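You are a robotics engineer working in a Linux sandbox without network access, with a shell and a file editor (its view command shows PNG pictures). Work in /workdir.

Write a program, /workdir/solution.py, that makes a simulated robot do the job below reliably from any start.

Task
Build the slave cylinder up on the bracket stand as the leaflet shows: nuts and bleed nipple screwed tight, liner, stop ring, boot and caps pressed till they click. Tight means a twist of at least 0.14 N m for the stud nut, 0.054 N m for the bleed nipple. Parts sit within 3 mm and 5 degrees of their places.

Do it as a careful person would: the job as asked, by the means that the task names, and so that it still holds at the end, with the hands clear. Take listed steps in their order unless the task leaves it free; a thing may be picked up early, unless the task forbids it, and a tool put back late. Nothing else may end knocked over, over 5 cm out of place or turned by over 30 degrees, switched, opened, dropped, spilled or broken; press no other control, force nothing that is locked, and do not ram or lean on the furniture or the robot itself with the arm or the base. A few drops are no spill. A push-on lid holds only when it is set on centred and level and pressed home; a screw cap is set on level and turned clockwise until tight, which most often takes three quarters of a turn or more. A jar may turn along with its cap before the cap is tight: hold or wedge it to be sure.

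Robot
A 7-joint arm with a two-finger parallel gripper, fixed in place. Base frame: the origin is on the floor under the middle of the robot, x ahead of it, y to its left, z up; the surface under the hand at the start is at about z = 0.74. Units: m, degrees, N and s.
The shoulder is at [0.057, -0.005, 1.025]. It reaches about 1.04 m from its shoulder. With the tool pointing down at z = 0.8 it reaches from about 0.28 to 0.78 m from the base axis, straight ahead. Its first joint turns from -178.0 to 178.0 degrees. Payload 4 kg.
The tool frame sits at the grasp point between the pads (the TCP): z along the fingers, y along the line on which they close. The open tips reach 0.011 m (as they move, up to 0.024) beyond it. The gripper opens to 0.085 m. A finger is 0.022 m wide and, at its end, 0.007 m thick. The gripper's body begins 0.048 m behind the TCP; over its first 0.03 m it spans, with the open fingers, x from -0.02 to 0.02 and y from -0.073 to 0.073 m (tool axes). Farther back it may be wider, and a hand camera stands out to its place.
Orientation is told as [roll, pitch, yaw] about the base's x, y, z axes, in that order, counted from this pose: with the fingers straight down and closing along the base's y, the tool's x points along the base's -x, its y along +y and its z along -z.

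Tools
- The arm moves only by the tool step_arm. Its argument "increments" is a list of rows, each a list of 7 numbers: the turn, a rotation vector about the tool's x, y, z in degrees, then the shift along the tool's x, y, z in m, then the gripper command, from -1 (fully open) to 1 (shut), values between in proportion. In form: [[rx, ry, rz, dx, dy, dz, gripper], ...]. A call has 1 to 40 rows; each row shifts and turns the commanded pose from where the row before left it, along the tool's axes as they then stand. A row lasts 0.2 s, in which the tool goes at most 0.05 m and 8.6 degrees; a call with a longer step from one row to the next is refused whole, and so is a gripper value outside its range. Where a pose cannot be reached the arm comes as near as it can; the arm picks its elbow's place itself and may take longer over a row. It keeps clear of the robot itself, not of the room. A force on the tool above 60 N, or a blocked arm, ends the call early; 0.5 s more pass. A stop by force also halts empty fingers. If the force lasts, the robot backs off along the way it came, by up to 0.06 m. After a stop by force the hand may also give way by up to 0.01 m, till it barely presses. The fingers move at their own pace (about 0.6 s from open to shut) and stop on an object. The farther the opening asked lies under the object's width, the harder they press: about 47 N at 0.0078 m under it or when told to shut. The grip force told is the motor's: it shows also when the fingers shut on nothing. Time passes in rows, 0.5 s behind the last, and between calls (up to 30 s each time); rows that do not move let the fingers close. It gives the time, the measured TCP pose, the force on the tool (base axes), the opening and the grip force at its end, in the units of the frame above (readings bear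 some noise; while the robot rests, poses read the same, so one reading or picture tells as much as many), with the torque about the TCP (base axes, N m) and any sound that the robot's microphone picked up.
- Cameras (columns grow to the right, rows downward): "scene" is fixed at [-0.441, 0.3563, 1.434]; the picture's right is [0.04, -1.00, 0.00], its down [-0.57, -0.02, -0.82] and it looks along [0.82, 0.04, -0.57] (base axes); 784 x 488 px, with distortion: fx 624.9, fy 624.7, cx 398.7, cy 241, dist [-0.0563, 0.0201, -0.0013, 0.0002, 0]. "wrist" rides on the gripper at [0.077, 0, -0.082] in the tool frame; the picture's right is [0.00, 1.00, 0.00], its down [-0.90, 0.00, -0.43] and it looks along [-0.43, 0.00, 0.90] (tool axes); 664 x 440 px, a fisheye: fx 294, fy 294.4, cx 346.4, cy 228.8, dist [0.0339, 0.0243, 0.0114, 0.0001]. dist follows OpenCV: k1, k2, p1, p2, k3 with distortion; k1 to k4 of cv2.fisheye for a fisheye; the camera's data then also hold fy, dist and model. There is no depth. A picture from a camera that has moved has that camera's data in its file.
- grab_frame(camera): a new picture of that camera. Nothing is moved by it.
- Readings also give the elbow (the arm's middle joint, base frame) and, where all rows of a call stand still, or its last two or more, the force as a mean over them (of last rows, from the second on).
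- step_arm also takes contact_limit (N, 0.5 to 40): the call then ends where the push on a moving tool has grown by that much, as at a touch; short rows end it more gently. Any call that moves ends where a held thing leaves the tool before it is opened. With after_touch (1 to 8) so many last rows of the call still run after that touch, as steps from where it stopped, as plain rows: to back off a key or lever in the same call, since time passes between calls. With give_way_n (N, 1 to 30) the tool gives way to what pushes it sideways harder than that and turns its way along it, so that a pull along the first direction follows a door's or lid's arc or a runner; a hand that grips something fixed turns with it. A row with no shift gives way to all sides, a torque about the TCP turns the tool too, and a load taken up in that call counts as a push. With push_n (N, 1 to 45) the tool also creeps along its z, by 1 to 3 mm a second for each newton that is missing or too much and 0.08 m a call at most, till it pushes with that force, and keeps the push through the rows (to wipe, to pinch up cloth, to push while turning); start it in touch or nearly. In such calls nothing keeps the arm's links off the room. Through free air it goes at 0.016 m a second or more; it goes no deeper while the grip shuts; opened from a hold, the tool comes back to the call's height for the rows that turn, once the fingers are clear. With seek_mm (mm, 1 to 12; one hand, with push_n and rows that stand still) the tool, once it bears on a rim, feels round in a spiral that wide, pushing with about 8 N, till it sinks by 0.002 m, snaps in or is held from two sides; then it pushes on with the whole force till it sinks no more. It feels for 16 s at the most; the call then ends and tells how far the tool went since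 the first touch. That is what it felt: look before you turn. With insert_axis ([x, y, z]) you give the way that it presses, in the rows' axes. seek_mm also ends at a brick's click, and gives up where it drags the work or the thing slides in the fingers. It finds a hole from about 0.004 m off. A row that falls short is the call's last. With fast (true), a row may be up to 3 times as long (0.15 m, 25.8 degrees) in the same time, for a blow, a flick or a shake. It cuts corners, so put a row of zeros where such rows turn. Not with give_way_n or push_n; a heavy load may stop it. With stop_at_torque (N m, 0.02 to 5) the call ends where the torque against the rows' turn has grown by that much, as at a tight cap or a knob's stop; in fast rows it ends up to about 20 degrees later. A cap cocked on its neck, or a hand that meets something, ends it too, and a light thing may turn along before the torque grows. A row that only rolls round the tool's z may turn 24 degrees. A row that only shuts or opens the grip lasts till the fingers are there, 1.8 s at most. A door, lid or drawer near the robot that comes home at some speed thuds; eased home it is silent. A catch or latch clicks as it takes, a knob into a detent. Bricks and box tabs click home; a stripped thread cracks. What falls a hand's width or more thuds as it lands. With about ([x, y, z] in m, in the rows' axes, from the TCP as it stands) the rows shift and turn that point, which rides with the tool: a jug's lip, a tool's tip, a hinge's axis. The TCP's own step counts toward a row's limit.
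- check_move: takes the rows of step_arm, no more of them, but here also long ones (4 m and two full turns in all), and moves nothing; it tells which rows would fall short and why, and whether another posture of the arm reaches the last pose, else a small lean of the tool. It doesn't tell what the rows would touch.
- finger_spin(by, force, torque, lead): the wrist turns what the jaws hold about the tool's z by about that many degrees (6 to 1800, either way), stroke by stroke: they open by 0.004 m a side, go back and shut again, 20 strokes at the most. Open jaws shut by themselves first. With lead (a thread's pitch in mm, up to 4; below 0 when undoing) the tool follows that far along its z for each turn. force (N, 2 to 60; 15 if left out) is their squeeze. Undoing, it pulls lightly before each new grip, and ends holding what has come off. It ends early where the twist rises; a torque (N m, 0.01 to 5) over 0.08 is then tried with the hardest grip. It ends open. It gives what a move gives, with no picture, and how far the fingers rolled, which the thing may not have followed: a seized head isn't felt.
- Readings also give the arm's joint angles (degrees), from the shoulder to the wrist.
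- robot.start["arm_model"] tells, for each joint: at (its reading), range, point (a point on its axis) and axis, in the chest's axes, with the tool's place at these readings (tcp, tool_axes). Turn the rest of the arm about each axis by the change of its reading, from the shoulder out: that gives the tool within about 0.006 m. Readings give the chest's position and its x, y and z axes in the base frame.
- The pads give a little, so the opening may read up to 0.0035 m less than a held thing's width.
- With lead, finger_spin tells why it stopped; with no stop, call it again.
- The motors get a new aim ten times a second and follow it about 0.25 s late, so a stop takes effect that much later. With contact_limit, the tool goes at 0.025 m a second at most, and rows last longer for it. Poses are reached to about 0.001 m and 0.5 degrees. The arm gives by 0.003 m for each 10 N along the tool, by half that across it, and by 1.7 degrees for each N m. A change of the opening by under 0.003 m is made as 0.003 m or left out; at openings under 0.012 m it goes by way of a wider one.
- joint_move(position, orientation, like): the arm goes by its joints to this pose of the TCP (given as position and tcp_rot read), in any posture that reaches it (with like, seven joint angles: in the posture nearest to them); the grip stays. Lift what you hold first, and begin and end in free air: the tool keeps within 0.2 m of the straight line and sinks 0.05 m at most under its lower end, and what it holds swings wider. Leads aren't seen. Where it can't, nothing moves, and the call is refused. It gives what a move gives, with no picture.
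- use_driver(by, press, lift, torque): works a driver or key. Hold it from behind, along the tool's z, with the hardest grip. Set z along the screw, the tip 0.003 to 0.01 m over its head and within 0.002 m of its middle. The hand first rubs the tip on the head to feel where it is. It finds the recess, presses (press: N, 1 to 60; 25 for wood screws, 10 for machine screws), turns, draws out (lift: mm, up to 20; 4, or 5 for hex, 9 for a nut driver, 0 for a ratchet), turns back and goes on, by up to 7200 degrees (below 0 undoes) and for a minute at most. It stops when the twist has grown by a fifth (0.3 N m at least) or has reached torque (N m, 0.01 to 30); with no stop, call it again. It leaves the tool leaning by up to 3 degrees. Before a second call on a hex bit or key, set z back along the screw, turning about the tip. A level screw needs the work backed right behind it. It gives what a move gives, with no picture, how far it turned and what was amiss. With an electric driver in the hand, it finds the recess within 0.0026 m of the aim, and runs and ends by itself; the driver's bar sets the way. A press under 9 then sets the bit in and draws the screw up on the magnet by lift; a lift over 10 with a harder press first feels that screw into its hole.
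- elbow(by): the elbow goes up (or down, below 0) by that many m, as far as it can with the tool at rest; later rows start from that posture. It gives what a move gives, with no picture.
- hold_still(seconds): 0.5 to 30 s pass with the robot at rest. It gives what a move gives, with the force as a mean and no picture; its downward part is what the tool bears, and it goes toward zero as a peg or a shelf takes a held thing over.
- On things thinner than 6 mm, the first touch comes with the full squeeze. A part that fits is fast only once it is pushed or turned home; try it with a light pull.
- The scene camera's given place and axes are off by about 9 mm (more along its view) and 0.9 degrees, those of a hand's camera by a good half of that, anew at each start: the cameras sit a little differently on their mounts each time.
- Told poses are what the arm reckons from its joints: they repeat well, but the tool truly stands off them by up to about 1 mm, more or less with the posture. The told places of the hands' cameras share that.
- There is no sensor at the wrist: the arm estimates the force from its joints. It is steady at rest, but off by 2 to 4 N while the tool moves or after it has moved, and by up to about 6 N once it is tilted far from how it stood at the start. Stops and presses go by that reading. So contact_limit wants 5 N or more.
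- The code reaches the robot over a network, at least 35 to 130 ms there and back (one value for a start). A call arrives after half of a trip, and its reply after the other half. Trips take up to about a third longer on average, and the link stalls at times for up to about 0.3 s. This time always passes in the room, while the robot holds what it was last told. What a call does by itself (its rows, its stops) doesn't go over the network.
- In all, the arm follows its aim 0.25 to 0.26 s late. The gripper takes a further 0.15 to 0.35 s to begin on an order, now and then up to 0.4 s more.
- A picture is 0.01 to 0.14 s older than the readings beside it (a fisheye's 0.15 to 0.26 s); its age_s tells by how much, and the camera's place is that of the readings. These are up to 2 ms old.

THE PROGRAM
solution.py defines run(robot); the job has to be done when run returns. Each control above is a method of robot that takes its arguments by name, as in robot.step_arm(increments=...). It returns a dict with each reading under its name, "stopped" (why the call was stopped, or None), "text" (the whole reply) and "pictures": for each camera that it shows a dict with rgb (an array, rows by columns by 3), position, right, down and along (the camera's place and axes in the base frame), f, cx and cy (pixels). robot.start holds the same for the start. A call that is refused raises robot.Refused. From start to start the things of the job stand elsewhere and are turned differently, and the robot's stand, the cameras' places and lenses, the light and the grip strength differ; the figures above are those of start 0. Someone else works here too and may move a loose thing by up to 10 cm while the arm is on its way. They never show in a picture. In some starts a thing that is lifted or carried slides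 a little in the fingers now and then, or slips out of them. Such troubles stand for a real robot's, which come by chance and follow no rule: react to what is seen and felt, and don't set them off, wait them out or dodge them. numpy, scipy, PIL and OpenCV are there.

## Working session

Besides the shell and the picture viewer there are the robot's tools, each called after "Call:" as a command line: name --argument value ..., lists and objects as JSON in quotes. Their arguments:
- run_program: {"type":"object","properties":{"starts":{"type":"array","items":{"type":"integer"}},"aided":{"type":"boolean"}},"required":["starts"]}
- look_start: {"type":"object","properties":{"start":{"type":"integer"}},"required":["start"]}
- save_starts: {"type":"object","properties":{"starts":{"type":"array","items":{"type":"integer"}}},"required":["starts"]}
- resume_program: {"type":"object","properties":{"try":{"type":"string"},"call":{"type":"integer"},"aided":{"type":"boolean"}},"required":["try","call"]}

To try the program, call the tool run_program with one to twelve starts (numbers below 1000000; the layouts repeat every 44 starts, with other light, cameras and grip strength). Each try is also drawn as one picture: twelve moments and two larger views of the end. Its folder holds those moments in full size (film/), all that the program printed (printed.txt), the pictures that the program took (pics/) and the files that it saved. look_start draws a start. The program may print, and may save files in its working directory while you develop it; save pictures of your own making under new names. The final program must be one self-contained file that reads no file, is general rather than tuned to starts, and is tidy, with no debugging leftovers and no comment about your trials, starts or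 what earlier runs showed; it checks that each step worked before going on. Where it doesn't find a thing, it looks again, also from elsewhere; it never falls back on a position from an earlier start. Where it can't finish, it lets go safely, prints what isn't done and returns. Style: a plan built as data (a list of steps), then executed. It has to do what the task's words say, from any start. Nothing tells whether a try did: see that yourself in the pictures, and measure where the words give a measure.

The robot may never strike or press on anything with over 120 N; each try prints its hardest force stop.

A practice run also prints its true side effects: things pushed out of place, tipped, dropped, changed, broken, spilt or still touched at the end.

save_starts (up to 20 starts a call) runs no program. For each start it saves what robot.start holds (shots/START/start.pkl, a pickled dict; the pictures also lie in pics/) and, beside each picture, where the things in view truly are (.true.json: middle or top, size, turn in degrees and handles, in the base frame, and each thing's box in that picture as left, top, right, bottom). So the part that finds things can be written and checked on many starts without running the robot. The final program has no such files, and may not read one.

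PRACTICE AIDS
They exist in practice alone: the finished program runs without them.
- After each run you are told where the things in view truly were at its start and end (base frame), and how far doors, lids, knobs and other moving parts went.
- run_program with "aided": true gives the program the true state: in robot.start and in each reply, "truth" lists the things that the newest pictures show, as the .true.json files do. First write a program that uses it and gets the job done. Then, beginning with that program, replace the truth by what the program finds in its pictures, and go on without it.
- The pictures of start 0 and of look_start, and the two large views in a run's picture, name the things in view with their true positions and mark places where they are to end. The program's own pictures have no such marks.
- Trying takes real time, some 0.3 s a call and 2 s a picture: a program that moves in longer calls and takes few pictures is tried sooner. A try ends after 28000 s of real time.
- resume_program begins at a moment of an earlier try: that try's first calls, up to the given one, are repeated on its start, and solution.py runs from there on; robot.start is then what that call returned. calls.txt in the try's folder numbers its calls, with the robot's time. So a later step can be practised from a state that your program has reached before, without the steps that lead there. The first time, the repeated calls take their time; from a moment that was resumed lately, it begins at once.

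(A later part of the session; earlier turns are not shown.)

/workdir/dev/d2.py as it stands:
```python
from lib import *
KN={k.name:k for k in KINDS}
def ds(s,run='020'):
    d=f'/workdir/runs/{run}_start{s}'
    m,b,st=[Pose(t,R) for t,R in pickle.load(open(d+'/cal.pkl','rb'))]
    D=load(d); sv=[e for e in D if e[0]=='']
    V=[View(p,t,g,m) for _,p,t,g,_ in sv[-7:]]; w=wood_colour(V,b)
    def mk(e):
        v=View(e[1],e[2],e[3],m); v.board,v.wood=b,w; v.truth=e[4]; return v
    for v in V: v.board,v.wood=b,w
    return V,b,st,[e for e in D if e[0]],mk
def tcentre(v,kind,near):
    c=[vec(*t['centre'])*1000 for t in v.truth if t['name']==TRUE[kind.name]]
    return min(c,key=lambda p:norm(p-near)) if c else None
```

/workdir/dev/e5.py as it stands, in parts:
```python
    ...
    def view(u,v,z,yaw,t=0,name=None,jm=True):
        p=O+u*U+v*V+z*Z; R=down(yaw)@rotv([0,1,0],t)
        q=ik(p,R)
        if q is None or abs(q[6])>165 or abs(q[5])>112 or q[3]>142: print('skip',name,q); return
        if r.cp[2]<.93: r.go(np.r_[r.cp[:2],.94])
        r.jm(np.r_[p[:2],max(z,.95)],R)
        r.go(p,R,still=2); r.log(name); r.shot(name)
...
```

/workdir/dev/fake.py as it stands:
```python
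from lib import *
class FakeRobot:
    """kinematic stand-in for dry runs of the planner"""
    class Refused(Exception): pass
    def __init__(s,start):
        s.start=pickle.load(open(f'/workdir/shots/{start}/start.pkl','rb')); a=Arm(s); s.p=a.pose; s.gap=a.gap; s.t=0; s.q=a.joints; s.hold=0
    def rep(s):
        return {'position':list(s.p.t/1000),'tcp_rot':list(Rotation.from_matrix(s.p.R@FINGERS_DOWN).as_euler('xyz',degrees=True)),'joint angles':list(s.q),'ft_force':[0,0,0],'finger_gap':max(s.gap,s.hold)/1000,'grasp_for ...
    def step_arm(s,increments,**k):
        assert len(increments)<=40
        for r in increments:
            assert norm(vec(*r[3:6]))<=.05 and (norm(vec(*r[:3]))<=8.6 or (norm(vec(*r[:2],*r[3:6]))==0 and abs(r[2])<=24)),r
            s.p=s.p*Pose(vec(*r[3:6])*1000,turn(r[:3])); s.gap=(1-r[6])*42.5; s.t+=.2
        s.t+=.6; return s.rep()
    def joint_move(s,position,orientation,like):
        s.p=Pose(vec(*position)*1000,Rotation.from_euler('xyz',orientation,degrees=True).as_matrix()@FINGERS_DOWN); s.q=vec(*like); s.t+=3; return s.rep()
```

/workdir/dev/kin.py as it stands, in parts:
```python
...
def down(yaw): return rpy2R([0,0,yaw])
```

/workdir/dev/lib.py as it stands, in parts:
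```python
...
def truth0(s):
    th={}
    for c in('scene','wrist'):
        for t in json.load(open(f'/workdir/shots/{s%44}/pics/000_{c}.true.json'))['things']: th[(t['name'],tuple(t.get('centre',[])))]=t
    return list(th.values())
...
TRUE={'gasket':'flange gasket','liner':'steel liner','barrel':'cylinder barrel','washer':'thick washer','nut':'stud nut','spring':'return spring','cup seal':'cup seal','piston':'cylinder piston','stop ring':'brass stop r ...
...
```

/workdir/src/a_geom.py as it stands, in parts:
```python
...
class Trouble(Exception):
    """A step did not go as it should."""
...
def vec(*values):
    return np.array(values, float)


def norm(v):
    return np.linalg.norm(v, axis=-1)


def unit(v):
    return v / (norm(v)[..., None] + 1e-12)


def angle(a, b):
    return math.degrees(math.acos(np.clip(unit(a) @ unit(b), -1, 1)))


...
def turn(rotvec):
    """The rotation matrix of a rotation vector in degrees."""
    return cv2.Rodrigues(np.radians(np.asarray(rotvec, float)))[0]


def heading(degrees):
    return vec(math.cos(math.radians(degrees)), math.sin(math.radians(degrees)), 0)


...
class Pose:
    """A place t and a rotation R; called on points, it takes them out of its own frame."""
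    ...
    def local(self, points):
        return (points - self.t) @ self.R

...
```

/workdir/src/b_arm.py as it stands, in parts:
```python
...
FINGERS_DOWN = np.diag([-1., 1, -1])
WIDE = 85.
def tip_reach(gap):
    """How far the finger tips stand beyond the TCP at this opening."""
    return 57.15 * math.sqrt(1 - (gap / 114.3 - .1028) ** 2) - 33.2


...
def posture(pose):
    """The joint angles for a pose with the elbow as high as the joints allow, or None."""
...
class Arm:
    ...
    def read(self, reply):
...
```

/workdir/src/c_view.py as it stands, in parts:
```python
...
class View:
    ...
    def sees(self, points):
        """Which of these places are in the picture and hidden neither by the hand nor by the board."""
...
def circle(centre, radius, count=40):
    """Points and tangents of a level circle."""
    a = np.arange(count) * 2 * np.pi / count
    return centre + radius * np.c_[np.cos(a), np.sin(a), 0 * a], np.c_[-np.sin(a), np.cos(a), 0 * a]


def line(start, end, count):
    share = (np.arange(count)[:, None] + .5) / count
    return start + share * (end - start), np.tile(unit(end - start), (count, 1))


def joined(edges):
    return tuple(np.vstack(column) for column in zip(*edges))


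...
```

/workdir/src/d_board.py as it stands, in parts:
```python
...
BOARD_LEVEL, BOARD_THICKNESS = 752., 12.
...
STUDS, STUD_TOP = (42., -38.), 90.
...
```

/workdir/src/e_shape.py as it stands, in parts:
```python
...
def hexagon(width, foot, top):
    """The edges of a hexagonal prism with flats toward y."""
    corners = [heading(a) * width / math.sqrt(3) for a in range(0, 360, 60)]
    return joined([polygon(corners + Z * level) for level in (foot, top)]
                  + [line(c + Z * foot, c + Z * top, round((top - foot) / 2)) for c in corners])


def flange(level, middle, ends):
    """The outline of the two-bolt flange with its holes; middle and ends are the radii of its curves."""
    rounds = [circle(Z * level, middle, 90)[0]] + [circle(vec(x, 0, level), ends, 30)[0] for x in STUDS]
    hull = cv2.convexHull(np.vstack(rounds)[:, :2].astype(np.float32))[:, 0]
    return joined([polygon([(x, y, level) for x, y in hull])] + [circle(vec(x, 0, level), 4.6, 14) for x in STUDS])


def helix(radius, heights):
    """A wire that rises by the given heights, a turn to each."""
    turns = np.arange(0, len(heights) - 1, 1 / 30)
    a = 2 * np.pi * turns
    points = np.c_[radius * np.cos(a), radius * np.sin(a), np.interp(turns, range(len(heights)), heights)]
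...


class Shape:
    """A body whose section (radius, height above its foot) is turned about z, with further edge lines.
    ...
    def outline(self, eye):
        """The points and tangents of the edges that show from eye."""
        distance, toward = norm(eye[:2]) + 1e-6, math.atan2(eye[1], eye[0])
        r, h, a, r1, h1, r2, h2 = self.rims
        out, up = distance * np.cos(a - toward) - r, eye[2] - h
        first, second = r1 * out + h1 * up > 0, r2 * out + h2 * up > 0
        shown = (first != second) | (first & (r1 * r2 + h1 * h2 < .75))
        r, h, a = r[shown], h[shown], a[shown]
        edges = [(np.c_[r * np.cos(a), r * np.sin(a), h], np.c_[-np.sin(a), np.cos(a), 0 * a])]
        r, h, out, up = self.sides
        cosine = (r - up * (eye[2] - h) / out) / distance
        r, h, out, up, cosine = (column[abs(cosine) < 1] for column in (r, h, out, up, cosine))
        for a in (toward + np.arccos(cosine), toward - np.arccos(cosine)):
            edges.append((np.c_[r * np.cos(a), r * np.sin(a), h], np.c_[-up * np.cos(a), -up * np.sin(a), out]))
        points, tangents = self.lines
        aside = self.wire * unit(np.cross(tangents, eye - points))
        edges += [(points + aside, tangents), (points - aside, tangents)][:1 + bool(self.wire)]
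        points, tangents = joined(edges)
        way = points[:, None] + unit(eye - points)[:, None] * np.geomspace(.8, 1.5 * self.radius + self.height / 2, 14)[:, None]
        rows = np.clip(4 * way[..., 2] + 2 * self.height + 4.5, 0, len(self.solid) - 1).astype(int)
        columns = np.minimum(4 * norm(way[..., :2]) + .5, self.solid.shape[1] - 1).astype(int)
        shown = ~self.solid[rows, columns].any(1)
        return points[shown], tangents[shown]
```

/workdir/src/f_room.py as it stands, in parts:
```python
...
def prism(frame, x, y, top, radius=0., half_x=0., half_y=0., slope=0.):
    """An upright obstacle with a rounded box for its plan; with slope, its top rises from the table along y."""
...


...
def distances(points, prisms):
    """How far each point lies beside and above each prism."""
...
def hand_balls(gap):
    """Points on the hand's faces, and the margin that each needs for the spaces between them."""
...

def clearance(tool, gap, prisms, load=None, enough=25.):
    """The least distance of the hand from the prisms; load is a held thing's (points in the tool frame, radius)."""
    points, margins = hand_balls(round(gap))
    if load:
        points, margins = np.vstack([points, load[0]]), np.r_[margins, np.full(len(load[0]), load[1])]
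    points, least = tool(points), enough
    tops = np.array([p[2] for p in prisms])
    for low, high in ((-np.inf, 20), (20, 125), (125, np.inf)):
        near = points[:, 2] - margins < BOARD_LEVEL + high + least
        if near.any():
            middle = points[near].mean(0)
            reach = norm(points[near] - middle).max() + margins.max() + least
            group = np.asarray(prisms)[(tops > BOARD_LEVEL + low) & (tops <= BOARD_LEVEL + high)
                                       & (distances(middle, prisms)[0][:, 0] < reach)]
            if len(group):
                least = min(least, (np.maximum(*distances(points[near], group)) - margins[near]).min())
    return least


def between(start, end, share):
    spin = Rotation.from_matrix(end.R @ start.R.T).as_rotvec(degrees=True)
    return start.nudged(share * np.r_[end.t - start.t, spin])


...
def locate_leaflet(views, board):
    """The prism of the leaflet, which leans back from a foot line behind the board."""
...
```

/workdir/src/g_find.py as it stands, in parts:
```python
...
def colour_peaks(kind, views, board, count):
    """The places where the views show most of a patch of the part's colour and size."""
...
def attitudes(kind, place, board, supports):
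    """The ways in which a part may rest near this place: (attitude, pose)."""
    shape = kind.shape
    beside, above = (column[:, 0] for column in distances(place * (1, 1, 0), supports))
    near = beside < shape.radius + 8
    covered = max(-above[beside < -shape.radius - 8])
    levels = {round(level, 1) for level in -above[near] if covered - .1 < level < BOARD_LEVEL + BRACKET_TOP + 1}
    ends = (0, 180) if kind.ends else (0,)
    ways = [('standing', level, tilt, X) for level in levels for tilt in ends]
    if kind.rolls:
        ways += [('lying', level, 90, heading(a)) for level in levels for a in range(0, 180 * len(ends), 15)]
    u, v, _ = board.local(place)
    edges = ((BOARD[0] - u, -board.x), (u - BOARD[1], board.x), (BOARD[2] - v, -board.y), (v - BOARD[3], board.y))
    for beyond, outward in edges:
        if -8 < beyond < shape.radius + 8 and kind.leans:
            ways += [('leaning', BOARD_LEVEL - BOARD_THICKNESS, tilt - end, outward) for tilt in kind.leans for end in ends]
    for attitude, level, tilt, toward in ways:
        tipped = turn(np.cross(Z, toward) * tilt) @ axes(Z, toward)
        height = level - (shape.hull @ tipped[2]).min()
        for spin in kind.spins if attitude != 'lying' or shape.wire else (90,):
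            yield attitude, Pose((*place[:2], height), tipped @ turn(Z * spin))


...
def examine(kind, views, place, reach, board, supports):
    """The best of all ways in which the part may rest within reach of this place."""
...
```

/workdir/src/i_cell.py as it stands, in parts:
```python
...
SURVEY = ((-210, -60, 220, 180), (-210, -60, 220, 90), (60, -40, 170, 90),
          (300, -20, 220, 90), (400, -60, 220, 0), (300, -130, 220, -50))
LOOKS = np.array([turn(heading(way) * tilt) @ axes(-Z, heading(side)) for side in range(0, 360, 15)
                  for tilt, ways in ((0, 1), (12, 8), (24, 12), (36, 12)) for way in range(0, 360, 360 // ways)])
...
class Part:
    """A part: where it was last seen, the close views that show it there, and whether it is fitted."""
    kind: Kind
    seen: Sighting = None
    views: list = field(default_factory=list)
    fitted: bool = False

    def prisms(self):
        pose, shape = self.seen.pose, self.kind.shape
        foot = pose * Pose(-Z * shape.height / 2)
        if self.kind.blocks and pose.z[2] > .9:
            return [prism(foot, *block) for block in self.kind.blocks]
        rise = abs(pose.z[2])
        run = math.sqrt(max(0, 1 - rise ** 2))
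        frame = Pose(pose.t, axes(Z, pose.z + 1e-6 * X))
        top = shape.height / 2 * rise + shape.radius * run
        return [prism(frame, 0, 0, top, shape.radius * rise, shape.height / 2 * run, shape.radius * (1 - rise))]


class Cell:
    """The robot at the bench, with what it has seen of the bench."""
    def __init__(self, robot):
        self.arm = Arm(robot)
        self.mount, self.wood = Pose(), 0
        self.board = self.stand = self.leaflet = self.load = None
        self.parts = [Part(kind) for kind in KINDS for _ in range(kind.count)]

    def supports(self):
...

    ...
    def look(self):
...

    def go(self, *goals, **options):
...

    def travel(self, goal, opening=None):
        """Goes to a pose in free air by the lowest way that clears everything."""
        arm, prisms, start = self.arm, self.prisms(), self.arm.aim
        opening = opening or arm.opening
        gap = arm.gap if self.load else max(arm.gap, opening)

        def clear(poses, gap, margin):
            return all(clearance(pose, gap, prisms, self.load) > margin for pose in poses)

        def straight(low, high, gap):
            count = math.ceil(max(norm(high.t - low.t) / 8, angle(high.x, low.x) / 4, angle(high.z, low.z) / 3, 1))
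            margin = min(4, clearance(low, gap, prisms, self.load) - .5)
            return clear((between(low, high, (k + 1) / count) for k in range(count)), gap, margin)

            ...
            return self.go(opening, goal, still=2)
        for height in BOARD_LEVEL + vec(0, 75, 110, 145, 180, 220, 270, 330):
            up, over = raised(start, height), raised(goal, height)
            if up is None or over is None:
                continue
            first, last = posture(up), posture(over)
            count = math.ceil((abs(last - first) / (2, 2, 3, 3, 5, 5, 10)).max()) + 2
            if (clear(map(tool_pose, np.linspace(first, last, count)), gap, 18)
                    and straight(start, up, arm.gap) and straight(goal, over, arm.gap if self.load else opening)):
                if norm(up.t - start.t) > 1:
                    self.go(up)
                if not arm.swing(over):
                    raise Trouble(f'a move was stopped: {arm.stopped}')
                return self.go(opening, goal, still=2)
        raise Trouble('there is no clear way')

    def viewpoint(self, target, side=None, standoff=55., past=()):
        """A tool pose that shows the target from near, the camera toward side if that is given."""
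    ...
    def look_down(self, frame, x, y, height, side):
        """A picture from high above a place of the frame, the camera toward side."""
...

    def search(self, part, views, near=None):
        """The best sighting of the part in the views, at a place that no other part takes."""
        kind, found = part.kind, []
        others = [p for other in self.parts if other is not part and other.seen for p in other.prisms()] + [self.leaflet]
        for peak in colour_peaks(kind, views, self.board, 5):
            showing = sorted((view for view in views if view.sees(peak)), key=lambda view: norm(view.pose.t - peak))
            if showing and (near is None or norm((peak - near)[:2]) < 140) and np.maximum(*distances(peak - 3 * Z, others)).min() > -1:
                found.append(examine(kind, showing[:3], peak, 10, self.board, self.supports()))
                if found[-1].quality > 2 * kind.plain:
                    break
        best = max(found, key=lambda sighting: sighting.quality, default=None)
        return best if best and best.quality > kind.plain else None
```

```bash
cd /workdir/runs; grep -n -i "liner\|snap\|touch\|down" 011_start3/printed.txt | cut -c1-250 | head -30; sed -n 1,40p 011_start3/printed.txt | grep press | cut -c1-200 | head -6; echo; grep -v "^    " 016_start3/printed.txt | cut -c1-170 | head -22; grep -v "^    " 015_start3/printed.txt | cut -c1-200 | head -24; tail -22 017_start3/printed.txt | cut -c1-170
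```

```text
5:down t 27.6 tip [85.52 -3.97 67.72] a [0.1 0.1 0.2] F [-1.7, -1.4, 5.5] T [0.22, -0.13, -0.09] gap 0.0499 gf 16.5  
7:liner at t 40.6 tip [-185.24   29.54   11.05] a [-0.1 -0.1  0.1] F [0.9, -0.3, 1.2] T [0.1, 0.08, 0.0] gap 0.0853 gf 0.1  
8:liner gripped t 42.3 tip [-185.17   29.61    8.87] a [-0.1 -0.1  0.1] F [1.1, -0.1, 1.4] T [0.08, 0.04, 0.08] gap 0.0795 gf 17.9  
9:liner lifted t 44.1 tip [-184.96   29.83   38.97] a [-0.1 -0.1  0.1] F [1.4, 0.0, -1.1] T [0.08, 0.25, -0.01] gap 0.0795 gf 17.4  
11:down t 53.8 tip [-25.67  -3.2   68.87] a [0.  0.  0.1] F [0.3, -0.1, -0.6] T [0.2, -0.06, -0.03] gap 0.0795 gf 17.6  
12:    steel liner [-25.5  -2.7  60.6] -135.0 0 [0.805, 0.821]
13:touch t 63.7 tip [-24.99  -2.88  68.74] a [0.1 0.  0.1] F [-0.3, 0.2, 7.1] T [0.11, 0.06, -0.01] gap 0.0623 gf 0.2  
16:press t 67.4 tip [-25.28   0.28  66.56] a [ 0.8 -0.7 -0. ] F [1.3, 0.4, 12.8] T [0.42, -0.16, 0.15] gap 0.0603 gf 3.4  {'heard': 'snap'}
26:    steel liner [-24.7  -3.4  59.7] -135.0 0 [0.804, 0.82]
31:down t 103.7 tip [85.6  -3.27 85.37] a [-0.1 -0.1  0. ] F [0.4, -0.6, -2.4] T [0.2, 0.0, 0.02] gap 0.0371 gf 39.2 stopped in row 21: the force on the tool changed by as much  {'stops so far': '1, the hardest at 60 N'}
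press t 64.7 tip [-25.03  -2.28  68.69] a [0.  0.  0.1] F [-1.1, -1.4, 11.2] T [0.09, 0.06, -0.02] gap 0.0629 gf 2.2  
press t 65.7 tip [-25.42  -2.18  68.66] a [0.1 0.  0.1] F [-1.3, -1.7, 14.4] T [0.06, 0.1, -0.02] gap 0.0632 gf 3.4  
press t 67.4 tip [-25.28   0.28  66.56] a [ 0.8 -0.7 -0. ] F [1.3, 0.4, 12.8] T [0.42, -0.16, 0.15] gap 0.0603 gf 3.4  {'heard': 'snap'}
press t 68.9 tip [-25.21   1.6   65.55] a [ 1.1 -1.  -0. ] F [2.2, 0.8, 13.9] T [0.37, -0.51, 0.15] gap 0.0615 gf 4.2  
press t 70.0 tip [-25.21   3.25  65.2 ] a [ 1.3 -1.2 -0. ] F [3.7, 1.3, 15.9] T [0.55, -0.51, 0.06] gap 0.0621 gf 5.5  
press t 71.0 tip [-25.13   3.81  64.95] a [ 1.5 -1.3 -0. ] F [3.7, 1.0, 15.3] T [0.68, -0.5, 0.05] gap 0.0623 gf 6.5  

nut1 at t 456.5 tip [-315.39 -120.31    9.22] a [-0.4 -0.1 -0.2] F [0.3, 1.1, 1.9] T [-0.04, -0.12, -0.02] gap 0.0264 gf 0.1  
nut1 gripped t 458.4 tip [-315.36 -120.34    8.65] a [-0.2 -0.1 -0.2] F [0.3, 1.1, 1.9] T [-0.02, -0.1, -0.01] gap 0.0128 gf 21.6  
nut1 lifted t 460.2 tip [-315.29 -119.84   38.65] a [-0.2 -0.1 -0.2] F [0.8, -0.4, -0.1] T [0.29, 0.11, -0.17] gap 0.0128 gf 21.9  
above t 466.2 tip [47.25 -3.35 94.85] a [ 0.1 -0.1 -0.2] F [1.4, 2.1, 0.6] T [-0.07, 0.2, -0.06] gap 0.0128 gf 21.9  
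down t 468.0 tip [47.72 -3.41 86.85] a [-0.3 -0.1 -0.2] F [0.9, 0.0, 2.0] T [0.13, 0.13, 0.07] gap 0.0128 gf 22.2 stopped in row 6: the force on the tool changed by as mu
strokes t 485.3 tip [47.63 -3.55 85.15] a [  0.1  -0.1 -60.1] F [0.8, -0.4, 0.5] T [0.09, 0.17, 0.04] gap 0.0128 gf 21.9  
strokes t 500.2 tip [47.86 -3.56 83.75] a [  0.1  -0.  -60.3] F [2.6, -0.4, 2.1] T [0.17, 0.13, 0.01] gap 0.0128 gf 22.6  
strokes t 515.4 tip [47.93 -3.61 83.05] a [  0.   -0.1 -59.9] F [1.4, -1.1, 4.0] T [0.07, 0.1, 0.03] gap 0.0128 gf 22.1  
strokes t 530.6 tip [47.79 -3.63 80.95] a [  0.1  -0.  -60.3] F [2.0, -1.3, 1.5] T [-0.01, 0.1, -0.05] gap 0.0128 gf 22.4  
strokes t 545.7 tip [47.34 -3.13 79.05] a [  0.2   0.2 -60.1] F [2.6, -1.6, 1.6] T [0.17, 0.06, -0.02] gap 0.0128 gf 22.0  
strokes t 561.2 tip [47.38 -3.31 78.45] a [  0.2  -0.1 -59.8] F [0.6, 0.4, 3.1] T [0.02, 0.02, -0.06] gap 0.0128 gf 22.4  
strokes t 564.8 tip [47.45 -3.39 78.35] a [  0.2  -0.1 -60. ] F [-0.1, -0.7, 1.8] T [0.27, -0.1, -0.04] gap 0.0128 gf 22.3  
strokes t 568.4 tip [47.7  -3.48 78.35] a [  0.1  -0.1 -59.9] F [2.9, -0.6, 2.6] T [0.2, 0.23, -0.02] gap 0.0128 gf 21.8  
strokes t 572.0 tip [48.3  -3.67 78.55] a [  0.2  -0.1 -60. ] F [1.8, -0.1, 4.7] T [-0.08, 0.0, -0.18] gap 0.0128 gf 22.5  
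strokes t 576.0 tip [47.96 -3.4  78.55] a [  0.2   0.1 -59.7] F [-0.4, -1.5, 4.1] T [0.16, 0.11, -0.14] gap 0.0128 gf 22.1  
strokes t 579.5 tip [47.94 -3.44 78.65] a [  0.1   0.1 -59.6] F [0.6, 0.3, 3.8] T [-0.03, 0.06, 0.12] gap 0.0133 gf 22.2  
strokes t 583.1 tip [48.03 -3.44 78.55] a [  0.1  -0.1 -59.8] F [1.2, 0.3, 5.0] T [0.01, -0.01, -0.1] gap 0.0133 gf 22.3  
strokes t 587.2 tip [47.31 -3.24 78.55] a [  0.2  -0.1 -59.8] F [-1.1, -0.5, 6.5] T [0.15, -0.02, -0.08] gap 0.0133 gf 20.2  
strokes t 591.2 tip [47.82 -3.49 78.45] a [ -0.1  -0.2 -60.3] F [0.1, -0.8, 5.6] T [0.03, 0.08, -0.19] gap 0.0133 gf 22.8  
strokes t 595.7 tip [47.15 -3.06 78.45] a [ -0.2  -0.1 -60.1] F [1.1, 0.6, 7.0] T [-0.06, 0.19, -0.14] gap 0.0133 gf 21.7  
strokes t 600.2 tip [47.48 -3.28 78.45] a [  0.2   0.2 -59.9] F [-1.4, 0.7, 8.3] T [-0.01, -0.02, -0.27] gap 0.0133 gf 24.3  
strokes t 604.5 tip [48.51 -3.69 78.15] a [  0.    0.  -59.8] F [-1.0, -0.9, 10.5] T [-0.07, 0.07, -0.24] gap 0.0133 gf 21.8  
spin t 410.6 tip [127.34  -3.36  80.1 ] a [ 0.2  0.1 -3.2] F [1.1, 0.3, 1.4] T [-0.03, 0.07, -0.11] gap 0.02 gf 0.0 the twist at the wrist rose to the torque asked for {'fingers rolled': 2.0, 'strokes
 61.6, -73.9, 87.3, 60.0, 77.0, -131.2]
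elbow: [0.427, -0.0081, 1.2301]
chest position: [-0.0, 0.0, 1.0248]
chest axes: [[1.0, 0.0, 0.0], [0.0, 1.0, 0.0], [0.0, 0.0, 1.0]]
stops so far: 1, the hardest at 60 N
fingers rolled: 2.0
strokes: 2
stopped: the twist at the wrist rose to the torque asked for
spin t 422.4 tip [127.49  -3.07  80.1 ] a [ 0.2  0.  -7. ] F [0.6, 0.4, 2.4] T [-0.01, 0.0, -0.15] gap 0.02 gf 0.0 the twist at the wrist rose to the torque asked for {'fingers rolled': 2.0, 'strokes'
 60.2, -71.7, 87.4, 58.2, 75.3, -134.0]
elbow: [0.422, -0.0059, 1.2389]
chest position: [-0.0, 0.0, 1.0248]
chest axes: [[1.0, 0.0, 0.0], [0.0, 1.0, 0.0], [0.0, 0.0, 1.0]]
stops so far: 1, the hardest at 60 N
fingers rolled: 2.0
strokes: 2
stopped: the twist at the wrist rose to the torque asked for
hard t 425.3 tip [127.49  -3.07  80.05] a [ 0.2  0.  -0. ] F [0.6, 0.6, 2.3] T [-0.07, -0.01, -0.14] gap 0.0128 gf 45.5  
  turned t 426.5 tip [127.31  -3.05  80.05] a [ 0.3  0.1 -4.3] F [-0.1, 0.5, 1.4] T [0.25, -0.02, 0.11] gap 0.0133 gf 45.9  
  turned t 427.9 tip [127.32  -2.9   79.95] a [ 0.3  0.1 -9.3] F [1.6, 1.4, 0.4] T [-0.17, 0.16, 0.11] gap 0.0136 gf 45.8  
  turned t 429.2 tip [127.18  -2.89  79.95] a [  0.3   0.1 -14.2] F [0.7, 0.8, 0.0] T [0.15, 0.12, 0.2] gap 0.0136 gf 45.7  
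  turned t 430.6 tip [127.17  -2.75  79.96] a [  0.1   0.  -19.4] F [0.4, 3.5, 1.2] T [0.05, 0.02, 0.17] gap 0.0145 gf 45.7  
  turned t 431.9 tip [127.42  -2.87  79.96] a [  0.2   0.1 -24.4] F [1.7, -1.3, 0.1] T [0.39, 0.13, 0.14] gap 0.0145 gf 45.2  
open t 736.2 tip [ 85.91  -2.91 101.14] a [0.  0.  0.2] F [1.3, 2.7, 1.0] T [-0.21, 0.11, 0.11] gap 0.0368 gf 0.1  
    return spring [ 86.3 -25.3  39.7] 55.0 0 [0.775, 0.809]
    brass stop ring [193.7  42.6   3.7] 135.0 0 [0.752, 0.761]
ring touch t 742.5 tip [85.63 -3.06 98.96] a [0.  0.  0.2] F [0.5, 1.1, 2.0] T [0.01, 0.04, -0.02] gap 0.0139 gf 0.1 stopped in row 7: the force on the tool changed by as
press t 743.6 tip [85.63 -3.06 98.96] a [0.  0.  0.2] F [0.1, 0.7, 4.9] T [-0.04, 0.08, -0.01] gap 0.0139 gf 0.1  
press t 744.6 tip [85.63 -3.06 98.96] a [0.  0.  0.2] F [-0.4, 0.4, 6.6] T [-0.05, 0.09, -0.01] gap 0.0139 gf 0.0  
press t 745.6 tip [85.63 -3.06 98.96] a [0.  0.  0.2] F [-0.7, 0.0, 8.4] T [-0.07, 0.12, 0.0] gap 0.0139 gf 0.0  
press t 746.6 tip [85.63 -3.06 98.96] a [0.  0.  0.2] F [-1.5, -0.6, 11.8] T [-0.14, 0.15, -0.01] gap 0.0139 gf 0.0  
press t 747.7 tip [85.63 -3.06 98.96] a [0.  0.  0.2] F [-1.9, -1.0, 13.7] T [-0.13, 0.16, 0.0] gap 0.0139 gf 0.0  
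press t 748.7 tip [85.67 -3.06 98.96] a [-0.1 -0.1  0.2] F [-2.7, -1.7, 17.0] T [-0.18, 0.23, 0.01] gap 0.0139 gf 0.1  
press t 749.7 tip [85.63 -3.06 98.96] a [0.  0.  0.2] F [-3.0, -2.1, 18.7] T [-0.17, 0.25, -0.01] gap 0.0139 gf 0.3  
press t 750.7 tip [85.63 -3.06 98.86] a [0.  0.  0.2] F [-3.8, -2.7, 22.2] T [-0.22, 0.3, 0.01] gap 0.0139 gf 0.2  
press t 751.8 tip [85.7  -2.98 98.86] a [0.  0.  0.2] F [-4.3, -3.1, 24.0] T [-0.25, 0.32, 0.01] gap 0.0139 gf 0.7  
press t 752.8 tip [85.7  -2.98 98.86] a [0.  0.  0.2] F [-5.0, -3.9, 27.3] T [-0.25, 0.35, 0.0] gap 0.0145 gf 1.6  
press t 753.8 tip [85.7  -2.98 98.86] a [0.  0.  0.2] F [-5.4, -4.1, 29.1] T [-0.28, 0.36, 0.02] gap 0.0145 gf 1.0  
press t 754.8 tip [85.77 -2.91 98.86] a [0.  0.  0.2] F [-6.1, -4.8, 32.5] T [-0.32, 0.42, 0.01] gap 0.0145 gf 1.5  
press t 755.8 tip [85.77 -2.91 98.86] a [0.  0.  0.2] F [-6.4, -5.2, 34.2] T [-0.34, 0.43, 0.02] gap 0.0145 gf 2.2  
press t 756.9 tip [85.84 -2.84 98.86] a [0.  0.  0.2] F [-7.2, -5.9, 37.6] T [-0.34, 0.48, 0.0] gap 0.0145 gf 2.0  
    return spring [ 86.3 -25.3  39.7] 55.0 0 [0.775, 0.809]
    cylinder piston [ 85.6 -26.   79.6] -63.0 0 [0.819, 0.845]
    brass stop ring [193.7  42.6   3.7] 135.0 0 [0.752, 0.761]
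    bleed nipple [237.6  62.4   5.7] -110.0 90 [0.752, 0.764]
```

```bash
cd /workdir; cat > src/h_kinds.py <<'E'


# ---------------------------------------------------------------- the parts

ALL_ROUND, SLOPES, FLATS = range(0, 360, 10), (24, 36, 48, 60), range(0, 360, 60)


@dataclass
class Grip:
    """A part is gripped between two heights above its foot, across its width, the jaws sent squeeze under that.

    spins: the turns about its axis, from closing along its y, at which the jaws may close.
    """
    zone: tuple
    width: float
    squeeze: float = 3.
    spins: tuple = ALL_ROUND


@dataclass(eq=False)
class Kind:
    """What a part looks like, how it may rest and how it is gripped.

    tone: its redness and blueness and its least and most brightness, against the board.
    patch: the inner and outer radius and the height of what shows that colour.
    ends: its two ends differ. rolls: it may lie on its side. leans: tilts at which it may lean on the board's edge.
    rocks: a tilt at which it rests on its own rim. spins: the turns about its axis that look different.
    plain: the least quality of a sighting. blocks: its prisms where it is not round.
    """
    name: str
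    shape: Shape
    grip: Grip
    tone: tuple
    patch: tuple
    ends: bool = False
    rolls: bool = False
    leans: tuple = ()
    rocks: tuple = ()
    spins: tuple = (0,)
    plain: float = .2
    count: int = 1
    blocks: tuple = ()


def tube(height, inner, outer):
    return Shape(height, [(inner, 0), (outer, 0), (outer, height), (inner, height)])


STEEL, RUBBER = (-.16, .23, -.45, 2), (-.15, .26, -3, -.3)
BOSS = vec(0, -33, 70.4)

GASKET = Kind('gasket', Shape(1.6, lines=joined([flange(1.6), circle(Z * 1.6, 19.7, 50)])),
              Grip((0, 1.6), 50.5, 2.5, (-15, -8, 0, 8, 15, 165, 172, 180, 188, 195)),
              (-.53, .09, -.5, 2), (19, 26, 9), spins=ALL_ROUND, blocks=((0, 0, 1.6, 25.3), (2, 0, 1.6, 13, 38)))
LINER = Kind('liner', tube(16, 35.6, 40), Grip((6, 16), 79.6, 4), STEEL, (35, 40, 15), leans=(9, 14, 19))
BARREL = Kind('barrel',
              Shape(82.4, [(0, 0), (18.2, 0), (18.2, 82.4), (15.1, 82.4), (15.1, 74.4), (12.8, 74.4), (12.8, 6), (0, 6)],
                    joined([flange(59.2), circle(BOSS, 8.5, 22), circle(BOSS, 5, 14),
                            *(line(vec(x, 28, 65), vec(x, 48, 65), 10) for x in (-4, 4))]), core=(25, 52, 59)),
              Grip((68, 82), 37, 8, (70, 80, 90, 100, 110, 250, 260, 270, 280, 290)),
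              (-.17, .12, -.6, 2), (12, 26, 66), spins=ALL_ROUND, plain=.03,
              blocks=((0, 0, 82.4, 18.2), (0, 0, 59.2, 25), (2, 0, 59.2, 14, 38), (0, -27, 70.4, 8.5, 0, 6), (0, 33, 71, 7, 0, 10)))
WASHER = Kind('washer', tube(2.5, 4.5, 9.5), Grip((0, 2.5), 19), (-.13, -.08, -.3, 2), (0, 9, 9), count=2)
NUT = Kind('nut', Shape(6.4, lines=joined([hexagon(13, 0, 6.4), circle(Z * 6.4, 4, 14)]), core=(6.5, 0, 6.4)),
           Grip((0, 6.4), 13, 4, FLATS), (-.12, .2, -.7, 2), (0, 7, 12), rolls=True, spins=range(0, 60, 10), count=2, plain=.05)
SPRING = Kind('spring', Shape(34, lines=helix(10.8, (.8, 2.4, 9.7, 17, 24.3, 31.6, 33.2)), wire=.7), Grip((14, 34), 23.5),
              (-.09, .14, -1.2, 2), (0, 13, 17), rolls=True, spins=FLATS, plain=.0)
SEAL = Kind('cup seal', Shape(10, [(0, 4), (9.8, 4), (10.5, 0), (12.1, 0), (12, 4.7), (11.6, 10), (0, 10)]), Grip((1, 10), 24),
            RUBBER, (0, 12, 8), ends=True, rolls=True, leans=SLOPES, plain=.08)
PISTON = Kind('piston', Shape(26, [(0, 0), (11.9, 0), (12.4, .6), (12.4, 7), (10.8, 7), (10.8, 15.1), (12.4, 15.1), (12.4, 26),
                                   (6.9, 26), (4.5, 20), (4.5, 14), (0, 14)]), Grip((15, 26), 24.6, 4),
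              STEEL, (0, 12, 22), ends=True, rolls=True, leans=SLOPES, plain=.1)
RING = Kind('stop ring', tube(8, 7.7, 14.7), Grip((0, 8), 29.2), (.03, -.52, -1.2, 2), (0, 14, 8), rolls=True, leans=SLOPES)
NIPPLE = Kind('bleed nipple',
              Shape(28, [(0, 0), (3, 0), (4.5, 2), (4.5, 9.4), (0, 9.4), (0, 18.8), (2.4, 18.8), (2.4, 22.4), (3.3, 24),
                         (3.3, 26.2), (1.8, 28), (0, 28)], hexagon(11.8, 9.4, 18.8), core=(5.9, 9.4, 18.8)),
              Grip((10, 18.5), 13, 5, range(0, 360, 30)), (-.1, -.2, -.9, 2), (0, 8, 8), ends=True, rolls=True, spins=(0, 30), plain=.0)
CAP = Kind('red cap', Shape(12, [(0, 9), (4.1, 9), (4.1, 0), (6.2, 0), (6.2, 9.9), (4.6, 12), (0, 12)]), Grip((1, 10), 12.5),
           (.85, .18, -2.5, 2), (0, 7, 8), ends=True, rolls=True, leans=SLOPES, rocks=(135,))
ROD = Kind('rod', Shape(74, [(0, 0), (3.9, 0), (3.9, 74), (0, 74)]), Grip((54, 74), 8, 5), (-.13, .17, -.45, 2), (0, 4, 73), plain=.0)
BOOT = Kind('boot', Shape(36, [(18.5, 0), (21.9, 0), (21.9, 10.1), (21.1, 13.4), (19.5, 16.4), (17, 22.2), (13.4, 29), (7.9, 32.2),
                               (7.9, 36), (4.1, 36), (4.1, 30), (18.5, 10)]), Grip((1, 10), 43.8),
            RUBBER, (0, 21, 14), ends=True, leans=(14, 24, 34))
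TIP = Kind('blue tip', Shape(16, [(0, 10), (4.1, 10), (4.1, 0), (7.4, 0), (7.8, 11.8), (6.6, 15), (0, 16)]), Grip((2, 12), 15.5),
           (-.66, .72, -1.5, 2), (0, 8, 10), ends=True, rolls=True, leans=SLOPES, rocks=(134, 170))
KINDS = (GASKET, LINER, BARREL, WASHER, NUT, SPRING, SEAL, PISTON, RING, NIPPLE, CAP, ROD, BOOT, TIP)
E
python3 - <<'E'
import re
p='/workdir/src/e_shape.py'; s=open(p).read()
s=s.replace('''def flange(level, middle, ends):
    """The outline of the two-bolt flange with its holes; middle and ends are the radii of its curves."""
    rounds = [circle(Z * level, middle, 90)[0]] + [circle(vec(x, 0, level), ends, 30)[0] for x in STUDS]''','''def flange(level):
    """The outline of the two-bolt flange with its holes."""
    rounds = [circle(Z * level, 25.3, 90)[0]] + [circle(vec(x, 0, level), 11.5, 30)[0] for x in STUDS]''')
s=s.replace('''        points, tangents = joined(edges)
        way = points[:, None] + unit(eye - points)[:, None] * np.geomspace(.8, 1.5 * self.radius + self.height / 2, 14)[:, None]
        rows = np.clip(4 * way[..., 2] + 2 * self.height + 4.5, 0, len(self.solid) - 1).astype(int)
        columns = np.minimum(4 * norm(way[..., :2]) + .5, self.solid.shape[1] - 1).astype(int)
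        shown = ~self.solid[rows, columns].any(1)
        return points[shown], tangents[shown]
''','''        points, tangents = joined(edges)
        shown = ~self.hides(points, eye, np.geomspace(.8, 1.5 * self.radius + self.height / 2, 14))
        return points[shown], tangents[shown]

    def hides(self, points, eye, distances):
        """Which points have the body in their line of sight, at any of these distances from them."""
        way = points[:, None] + unit(eye - points)[:, None] * distances[:, None]
        rows = np.clip(4 * way[..., 2] + 2 * self.height + 4.5, 0, len(self.solid) - 1).astype(int)
        columns = np.minimum(4 * norm(way[..., :2]) + .5, self.solid.shape[1] - 1).astype(int)
        return self.solid[rows, columns].any(1)


''')
open(p,'w').write(s)
p='/workdir/src/g_find.py'; s=open(p).read()
s=s.replace('''    u, v, _ = board.local(place)
''','''    ways += [('leaning', level, tilt, heading(a)) for level in levels for tilt in kind.rocks for a in range(0, 360, 30)]
    u, v, _ = board.local(place)
''')
open(p,'w').write('\n\n'+s.lstrip('\n'))
E
cat > dev/t_s.py <<'E'
from d2 import *
from fake import FakeRobot
for s in map(int,sys.argv[1:]):
    V,b,st,D,mk=ds(s); c=Cell(FakeRobot(s)); c.board,c.stand,c.leaflet=b,st,locate_leaflet(V,b); T=truth0(s)
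    for p in c.parts:
        p.seen=c.search(p,V)
        tt=[vec(*t['centre'])*1000 for t in T if t['name']==TRUE[p.kind.name]]
        if not p.seen:
            print(s,p.kind.name,'MISSING',[b.local(x) for x in colour_peaks(p.kind,V,b,5)],[b.local(t) for t in tt])
            for t in tt:
                sh=sorted((v for v in V if v.sees(t)),key=lambda v:norm(v.pose.t-t)); f=examine(p.kind,sh[:3],t,10,b,c.supports()); print('   at truth',f.quality,len(sh))
        else: print(s,p.kind.name,p.seen.attitude,'q %.2f'%p.seen.quality,'err %.1f'%min([norm(t-p.seen.pose.t) for t in tt] or [-1]),end='; ')
    print()
E
cd dev; python3 t_s.py 13 15 7
```

```text
13 gasket standing q 0.75 err 3.4; 13 liner standing q 0.58 err 1.1; 13 barrel MISSING [array([-322.5, -207.5,   66. ]), array([337.5, 187.5,  54. ]), array([ 42.5, -20. ,  66. ]), array([112.5,  -2.5,  66. ]), array([-255. , -277.5,   54. ])] [array([-355.71, -204.39,   41.01])]
   at truth 0.3662948207171315 2
13 washer standing q 0.79 err 1.1; 13 washer standing q 0.56 err 1.3; 13 nut standing q 0.45 err 0.8; 13 nut standing q 0.31 err 0.8; 13 spring standing q 0.19 err 1.4; 13 cup seal standing q 0.22 err 0.5; 13 piston standing q 0.51 err 1.1; 13 stop ring standing q 0.74 err 1.3; 13 bleed nipple lying q 0.06 err 1.2; 13 red cap standing q 0.72 err 0.8; 13 rod standing q 0.14 err 0.8; 13 boot standing q 0.44 err 1.0; 13 blue tip standing q 1.03 err 1.1; 
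15 gasket standing q 0.87 err 3.7; 15 liner standing q 0.72 err 0.7; 15 barrel standing q 0.46 err 4.2; 15 washer standing q 0.83 err 0.3; 15 washer standing q 0.66 err 1.0; 15 nut standing q 0.57 err 0.3; 15 nut lying q 0.37 err 730.9; 15 spring lying q 0.37 err 2.0; 15 cup seal standing q 0.59 err 0.8; 15 piston standing q 0.58 err 0.6; 15 stop ring standing q 0.87 err 1.3; 15 bleed nipple lying q 0.22 err 0.9; 15 red cap standing q 0.97 err 1.0; 15 rod standing q 0.21 err 0.6; 15 boot standing q 0.81 err 0.5; 15 blue tip leaning q 0.68 err 0.4; 
7 gasket standing q 0.84 err 2.6; 7 liner standing q 0.57 err 1.0; 7 barrel standing q 0.38 err 3.7; 7 washer standing q 0.76 err 0.8; 7 washer standing q 0.49 err 0.3; 7 nut standing q 0.38 err 0.8; 7 nut MISSING [array([-315., -120.,   12.]), array([-265., -120.,   12.]), array([397.5,  17.5,  12. ]), array([290., -70.,  12.]), array([-195. ,   67.5,   12. ])] [array([-316.38, -120.13,   11.01]), array([-266.18, -120.83,   11.01])]
   at truth 0.376980198019802 3
   at truth 0.0344059405940594 4
7 spring standing q 0.03 err 1.3; 7 cup seal standing q 0.63 err 0.6; 7 piston standing q 0.35 err 1.0; 7 stop ring standing q 0.63 err 0.5; 7 bleed nipple lying q 0.10 err 1.1; 7 red cap lying q 0.56 err -1.0; 7 rod standing q 0.16 err 1.2; 7 boot standing q 0.74 err 0.1; 7 blue tip leaning q 0.79 err 1.8; 
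```

```bash
cd /workdir; python3 - <<'E'
p='/workdir/src/h_kinds.py'; s=open(p).read()
s=s.replace("KINDS = (GASKET, LINER, BARREL, WASHER, NUT, SPRING, SEAL, PISTON, RING, NIPPLE, CAP, ROD, BOOT, TIP)",
"PLAINEST_FIRST = (GASKET, LINER, BARREL, BOOT, RING, CAP, TIP, PISTON, SEAL, WASHER, SPRING, ROD, NIPPLE, NUT)\n\n")
open(p,'w').write(s)
p='/workdir/src/f_room.py'; s=open(p).read()
old=s[s.index('def clearance('):s.index('def between(')]
new='''def nearness(tool, gap, prisms, load, reach):
    """For the hand's points and the prisms within reach of them: how far each point is beside and above each prism.

    load is what the hand holds, as points in the tool frame.
    """
    points, margins = hand_balls(round(gap))
    if load is not None:
        points, margins = np.vstack([points, load]), np.r_[margins, np.ones(len(load))]
    points, prisms = tool(points), np.asarray(prisms)
    for low, high in ((-np.inf, 20), (20, 125), (125, np.inf)):
        near = points[:, 2] - margins < BOARD_LEVEL + high + reach
        if near.any():
            middle = points[near].mean(0)
            around = distances(middle, prisms)[0][:, 0] < norm(points[near] - middle).max() + margins.max() + reach
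            group = prisms[around & (prisms[:, 2] > BOARD_LEVEL + low) & (prisms[:, 2] <= BOARD_LEVEL + high)]
            if len(group):
                yield np.array(distances(points[near], group)) - margins[near]


def clearance(tool, gap, prisms, load=None, enough=25.):
    """The least distance of the hand from the prisms."""
    return min([enough] + [pair.max(0).min() for pair in nearness(tool, gap, prisms, load, enough)])


def lift_needed(tool, gap, prisms, margin):
    """How far the hand has to go up to clear the prisms by this margin."""
    return max([0] + [((margin - above) * (beside < margin)).max() for beside, above in nearness(tool, gap, prisms, None, margin)])


'''
s=s.replace(old,new); open(p,'w').write(s)
p='/workdir/src/i_cell.py'; s=open(p).read()
s=s.replace('for kind in KINDS for','for kind in PLAINEST_FIRST for')
s=s.replace('''    """A part: where it was last seen, the close views that show it there, and whether it is fitted."""
    kind: Kind
    seen: Sighting = None
    views: list = field(default_factory=list)
    fitted: bool = False
''','''    """A part: where it was last seen, where something else was taken for it, and its place on the stand once it is there."""
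    kind: Kind
    seen: Sighting = None
    mistaken: list = field(default_factory=list)
    seat: Pose = None
''')
s=s.replace("gap = arm.gap if self.load else max(arm.gap, opening)","gap = max(arm.gap, opening)")
s=s.replace("straight(goal, over, arm.gap if self.load else opening)","straight(goal, over, opening if self.load is None else gap)")
old=s[s.index('    def search('):]
new='''    def search(self, part, views):
        """The best sighting of the part in the views, at a place that no other part takes."""
        kind, found = part.kind, []
        taken = [p for other in self.parts if other is not part and other.seen for p in other.prisms()] + [self.leaflet]
        peaks = [peak for peak in colour_peaks(kind, views, self.board, 6) if np.maximum(*distances(peak - 3 * Z, taken)).min() > -1]
        for reach, peak in [(10, peak) for peak in peaks] + [(10 + kind.shape.height / 3, peak) for peak in peaks[:1]]:
            showing = sorted((view for view in views if view.sees(peak)), key=lambda view: norm(view.pose.t - peak))
            if showing and not any(norm((peak - place)[:2]) < 15 for place in part.mistaken):
                found.append(examine(kind, showing[:3], peak, reach, self.board, self.supports()))
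                if found[-1].quality > 2 * kind.plain + .05:
                    break
        best = max(found, key=lambda sighting: sighting.quality, default=None)
        return best if best and best.quality > kind.plain else None

    def find(self, part):
        """Looks for a part: around its last place, then all over the bench from two sets of viewpoints."""
        rounds = [SURVEY, SURVEY_AGAIN]
        if part.seen:
            x, y, _ = self.board.local(part.seen.pose.t)
            rounds.insert(0, [(x, min(y, 0), 150, side) for side in (0, 90, 180)])
        part.seen = None
        for places in rounds:
            views = [self.look_down(self.board, *place) for place in places]
            part.seen = self.search(part, views)
            if part.seen:
                return
        raise Trouble(f'the {part.kind.name} is not to be seen')

    def inspect(self, part):
        """Looks at a part from near, and from more sides till it is plain how it rests. False if it is not there."""
        kind, views = part.kind, []
        along = unit(part.seen.pose.z * (1, 1, 0) + 1e-3 * self.arm.aim.x)
        first = None if part.seen.attitude == 'standing' else along + Z
        for side in (first, Z - along, np.cross(along, Z) + Z / 2, np.cross(Z, along) + Z / 2):
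            top = part.seen.pose.t + Z * max(0, kind.shape.height / 2 - 15)
            self.travel(self.viewpoint(top, side, 45, past=[part]), WIDE)
            views.append(self.look())
            seen = examine(kind, views, part.seen.pose.t, 6, self.board, self.supports())
            if seen.quality < kind.plain:
                if len(views) > 1:
                    return False
                continue
            part.seen = seen
            if seen.lead > 12 and (seen.attitude == 'standing' or len(views) > 1):
                break
        return seen.quality >= kind.plain

    def locate(self, part):
        """Makes sure where a part is and how it rests."""
        for _ in range(4):
            if part.seen:
                if self.inspect(part):
                    return
                part.mistaken.append(part.seen.pose.t)
            self.find(part)
        raise Trouble(f'the {part.kind.name} is not to be made out')


'''
s=s.replace(old,new)
s=s.replace("LOOKS = np","SURVEY_AGAIN = ((-300, -110, 170, 130), (-130, -140, 170, 0), (-60, 20, 190, 180), (110, 20, 190, 0), (60, -170, 170, 180),\n                (260, -150, 150, 180), (420, -150, 150, 90), (400, 20, 150, 90))\nLOOKS = np")
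open(p,'w').write(s)
E
cat > src/j_grasp.py <<'E'
# ---------------------------------------------------------------- choosing a grasp

HOVER, STEEPEST = 16., 66.


@dataclass
class Goal:
    """Where a part is to go: poses that will do, and the least and most height above them at which it may be let go."""
    poses: list
    drop: tuple


@dataclass
class Grasp:
    """A way to take a part to a goal: the tool's pose in the part's frame, and the part's pose where it is let go."""
    cost: float
    hold: Pose
    opening: float
    release: Pose


def spun(degrees):
    return Pose(R=turn(Z * degrees))


def tilt(pose):
    """How far the fingers point away from straight down."""
    return angle(pose.z, -Z)


@functools.cache
def holds(kind):
    """The tool poses in a part's frame that close along its y with enough of it between the pads: (cost, pose)."""
    grip, found = kind.grip, []
    tip, length = tip_reach(grip.width), grip.zone[1] - grip.zone[0]
    zone = Z * (np.linspace(*grip.zone, 31)[:, None] - kind.shape.height / 2)
    depths = np.arange(2.5 - length / 2, length / 2 + 4.6, max(.8, length / 8))
    for lean, aside, depth in itertools.product(range(-100, 101, 10), (0, -3, 3, -6, 6, -8, 8), depths):
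        R = turn(Y * lean) @ FINGERS_DOWN
        hold = Pose(zone.mean(0) - R @ (aside, 0, tip - depth), R)
        x, _, z = hold.local(zone).T
        share = np.clip(np.minimum(11 - abs(x), tip - z) / 3.5, 0, 1).mean()
        if share > .24:
            found.append((3 * (1 - share) + abs(aside) / 12 + abs(depth) / 40, hold))
    return found


def strain(tool, rise):
    """What it costs the arm to stand at this pose and that much above it; None where it cannot."""
    postures = [posture(tool), posture(tool + Z * rise)]
    if all(q is not None for q in postures):
        return max(max(0, 45 - q[3]) / 10 + max(0, abs(q[6]) - 120) / 60 + max(0, q[5] - 100) / 10 for q in postures)


def taking(part, tool, fixed, loose):
    """What it costs to take the part with the tool at this pose, and the opening for that; None where it cannot be done."""
    grip = part.kind.grip
    cost = strain(tool, HOVER + part.kind.shape.height)
    if cost is None or clearance(tool, grip.width, fixed, enough=1) < .9:
        return None
    for spare in (12, 8, 5):
        opening = min(WIDE, grip.width + spare)
        room = clearance(tool, opening, loose, enough=7)
        if room > 1.5 + spare / 4 and clearance(tool, opening, fixed + part.prisms(), enough=1) > .9:
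            return cost + (7 - room) / 4 + (12 - spare) / 6, opening


def letting_go(kind, hold, goal, prisms):
    """The least cost of letting a part go at the goal, and its pose then; None where it cannot be done."""
    options, best = [], None
    for pose in goal.poses:
        cost = strain(pose * hold, goal.drop[1] + HOVER + 20)
        if cost is not None:
            options.append((cost + (tilt(pose * hold) / 35) ** 2, pose))
    least, most = goal.drop
    for cost, pose in sorted(options, key=lambda option: option[0]):
        if best and cost > best[0] - .2:
            break
        tool = pose * hold + Z * least
        lift = max(lift_needed(tool, min(WIDE, kind.grip.width + spare), prisms, .9) for spare in (0, 6))
        cost += lift / (most - least + 1)
        if lift <= most - least and (best is None or cost < best[0]):
            best = cost, pose + Z * (least + lift)
    return best


def choose_grasp(part, goal, fixed, loose):
    """The best grasp that takes a part from where it rests to the goal, or None."""
    kind, pose, options = part.kind, part.seen.pose, []
    floor = (pose(kind.shape.hull)[:, 2]).min()
    tips = vec(*[(x, y * kind.grip.width / 2, tip_reach(kind.grip.width)) for x in (-11, 11) for y in (-1, 1)])
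    turns = [(spin, pose * spun(spin)) for spin in kind.grip.spins]
    for number, (cost, hold) in enumerate(holds(kind)):
        cost += (min(tilt(place * hold) for place in goal.poses) / 35) ** 2
        for spin, turned in turns:
            lean = math.degrees(math.acos(np.clip(-turned.R[2] @ hold.z, -1, 1)))
            if lean < STEEPEST and turned(hold(tips))[:, 2].min() > floor - 7:
                options.append((cost + (lean / 30) ** 2 + 2 * abs(turned.y[2]), number, spin))
    best, releases = None, {}
    for cost, number, spin in sorted(options):
        if best and cost > best.cost - .2:
            break
        hold = holds(kind)[number][1]
        keyed = spin if kind.blocks else 0
        if releases.get((number, keyed), True) is None:
            continue
        take = taking(part, pose * spun(spin) * hold, fixed, loose)
        if take is None:
            continue
        if (number, keyed) not in releases:
            releases[number, keyed] = letting_go(kind, spun(keyed) * hold, goal, fixed + loose)
        if releases[number, keyed]:
            effort, release = releases[number, keyed]
            cost += take[0] + effort - (min(tilt(place * hold) for place in goal.poses) / 35) ** 2
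            if best is None or cost < best.cost:
                best = Grasp(cost, spun(spin) * hold, take[1], release * spun(keyed - spin))
    return best


E
cd dev; sed -i 's/KN={k.name:k for k in KINDS}/KN={k.name:k for k in PLAINEST_FIRST}/' d2.py; python3 t_s.py 13 15 7 | cut -c1-700
```

```text
13 gasket standing q 0.75 err 3.4; 13 liner standing q 0.58 err 1.1; 13 barrel standing q 0.11 err 1.7; 13 boot standing q 0.44 err 0.9; 13 stop ring standing q 0.74 err 1.3; 13 red cap standing q 0.72 err 0.8; 13 blue tip standing q 1.03 err 1.1; 13 piston standing q 0.51 err 1.1; 13 cup seal standing q 0.22 err 0.5; 13 washer standing q 0.79 err 1.1; 13 washer standing q 0.56 err 1.3; 13 spring standing q 0.19 err 1.4; 13 rod standing q 0.14 err 0.8; 13 bleed nipple lying q 0.06 err 1.2; 13 nut standing q 0.45 err 0.8; 13 nut standing q 0.31 err 0.8; 
15 gasket standing q 0.87 err 3.7; 15 liner standing q 0.72 err 0.7; 15 barrel standing q 0.46 err 4.2; 15 boot standing q 0.81 err 0.5; 15 stop ring standing q 0.87 err 1.3; 15 red cap standing q 0.97 err 1.0; 15 blue tip leaning q 0.68 err 0.4; 15 piston standing q 0.58 err 0.6; 15 cup seal standing q 0.59 err 0.8; 15 washer standing q 0.83 err 0.3; 15 washer standing q 0.66 err 1.0; 15 spring lying q 0.37 err 2.0; 15 rod standing q 0.21 err 0.6; 15 bleed nipple lying q 0.22 err 0.9; 15 nut standing q 0.57 err 0.3; 15 nut lying q 0.37 err 730.9; 
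7 gasket standing q 0.84 err 2.6; 7 liner standing q 0.57 err 1.0; 7 barrel standing q 0.38 err 3.7; 7 boot standing q 0.74 err 0.1; 7 stop ring standing q 0.63 err 0.5; 7 red cap lying q 0.56 err -1.0; 7 blue tip leaning q 0.79 err 1.8; 7 piston standing q 0.35 err 1.0; 7 cup seal standing q 0.63 err 0.6; 7 washer standing q 0.76 err 0.8; 7 washer standing q 0.49 err 0.3; 7 spring standing q 0.03 err 1.3; 7 rod standing q 0.16 err 1.2; 7 bleed nipple lying q 0.10 err 1.1; 7 nut standing q 0.38 err 0.8; 7 nut standing q 0.07 err 1.1; 
```

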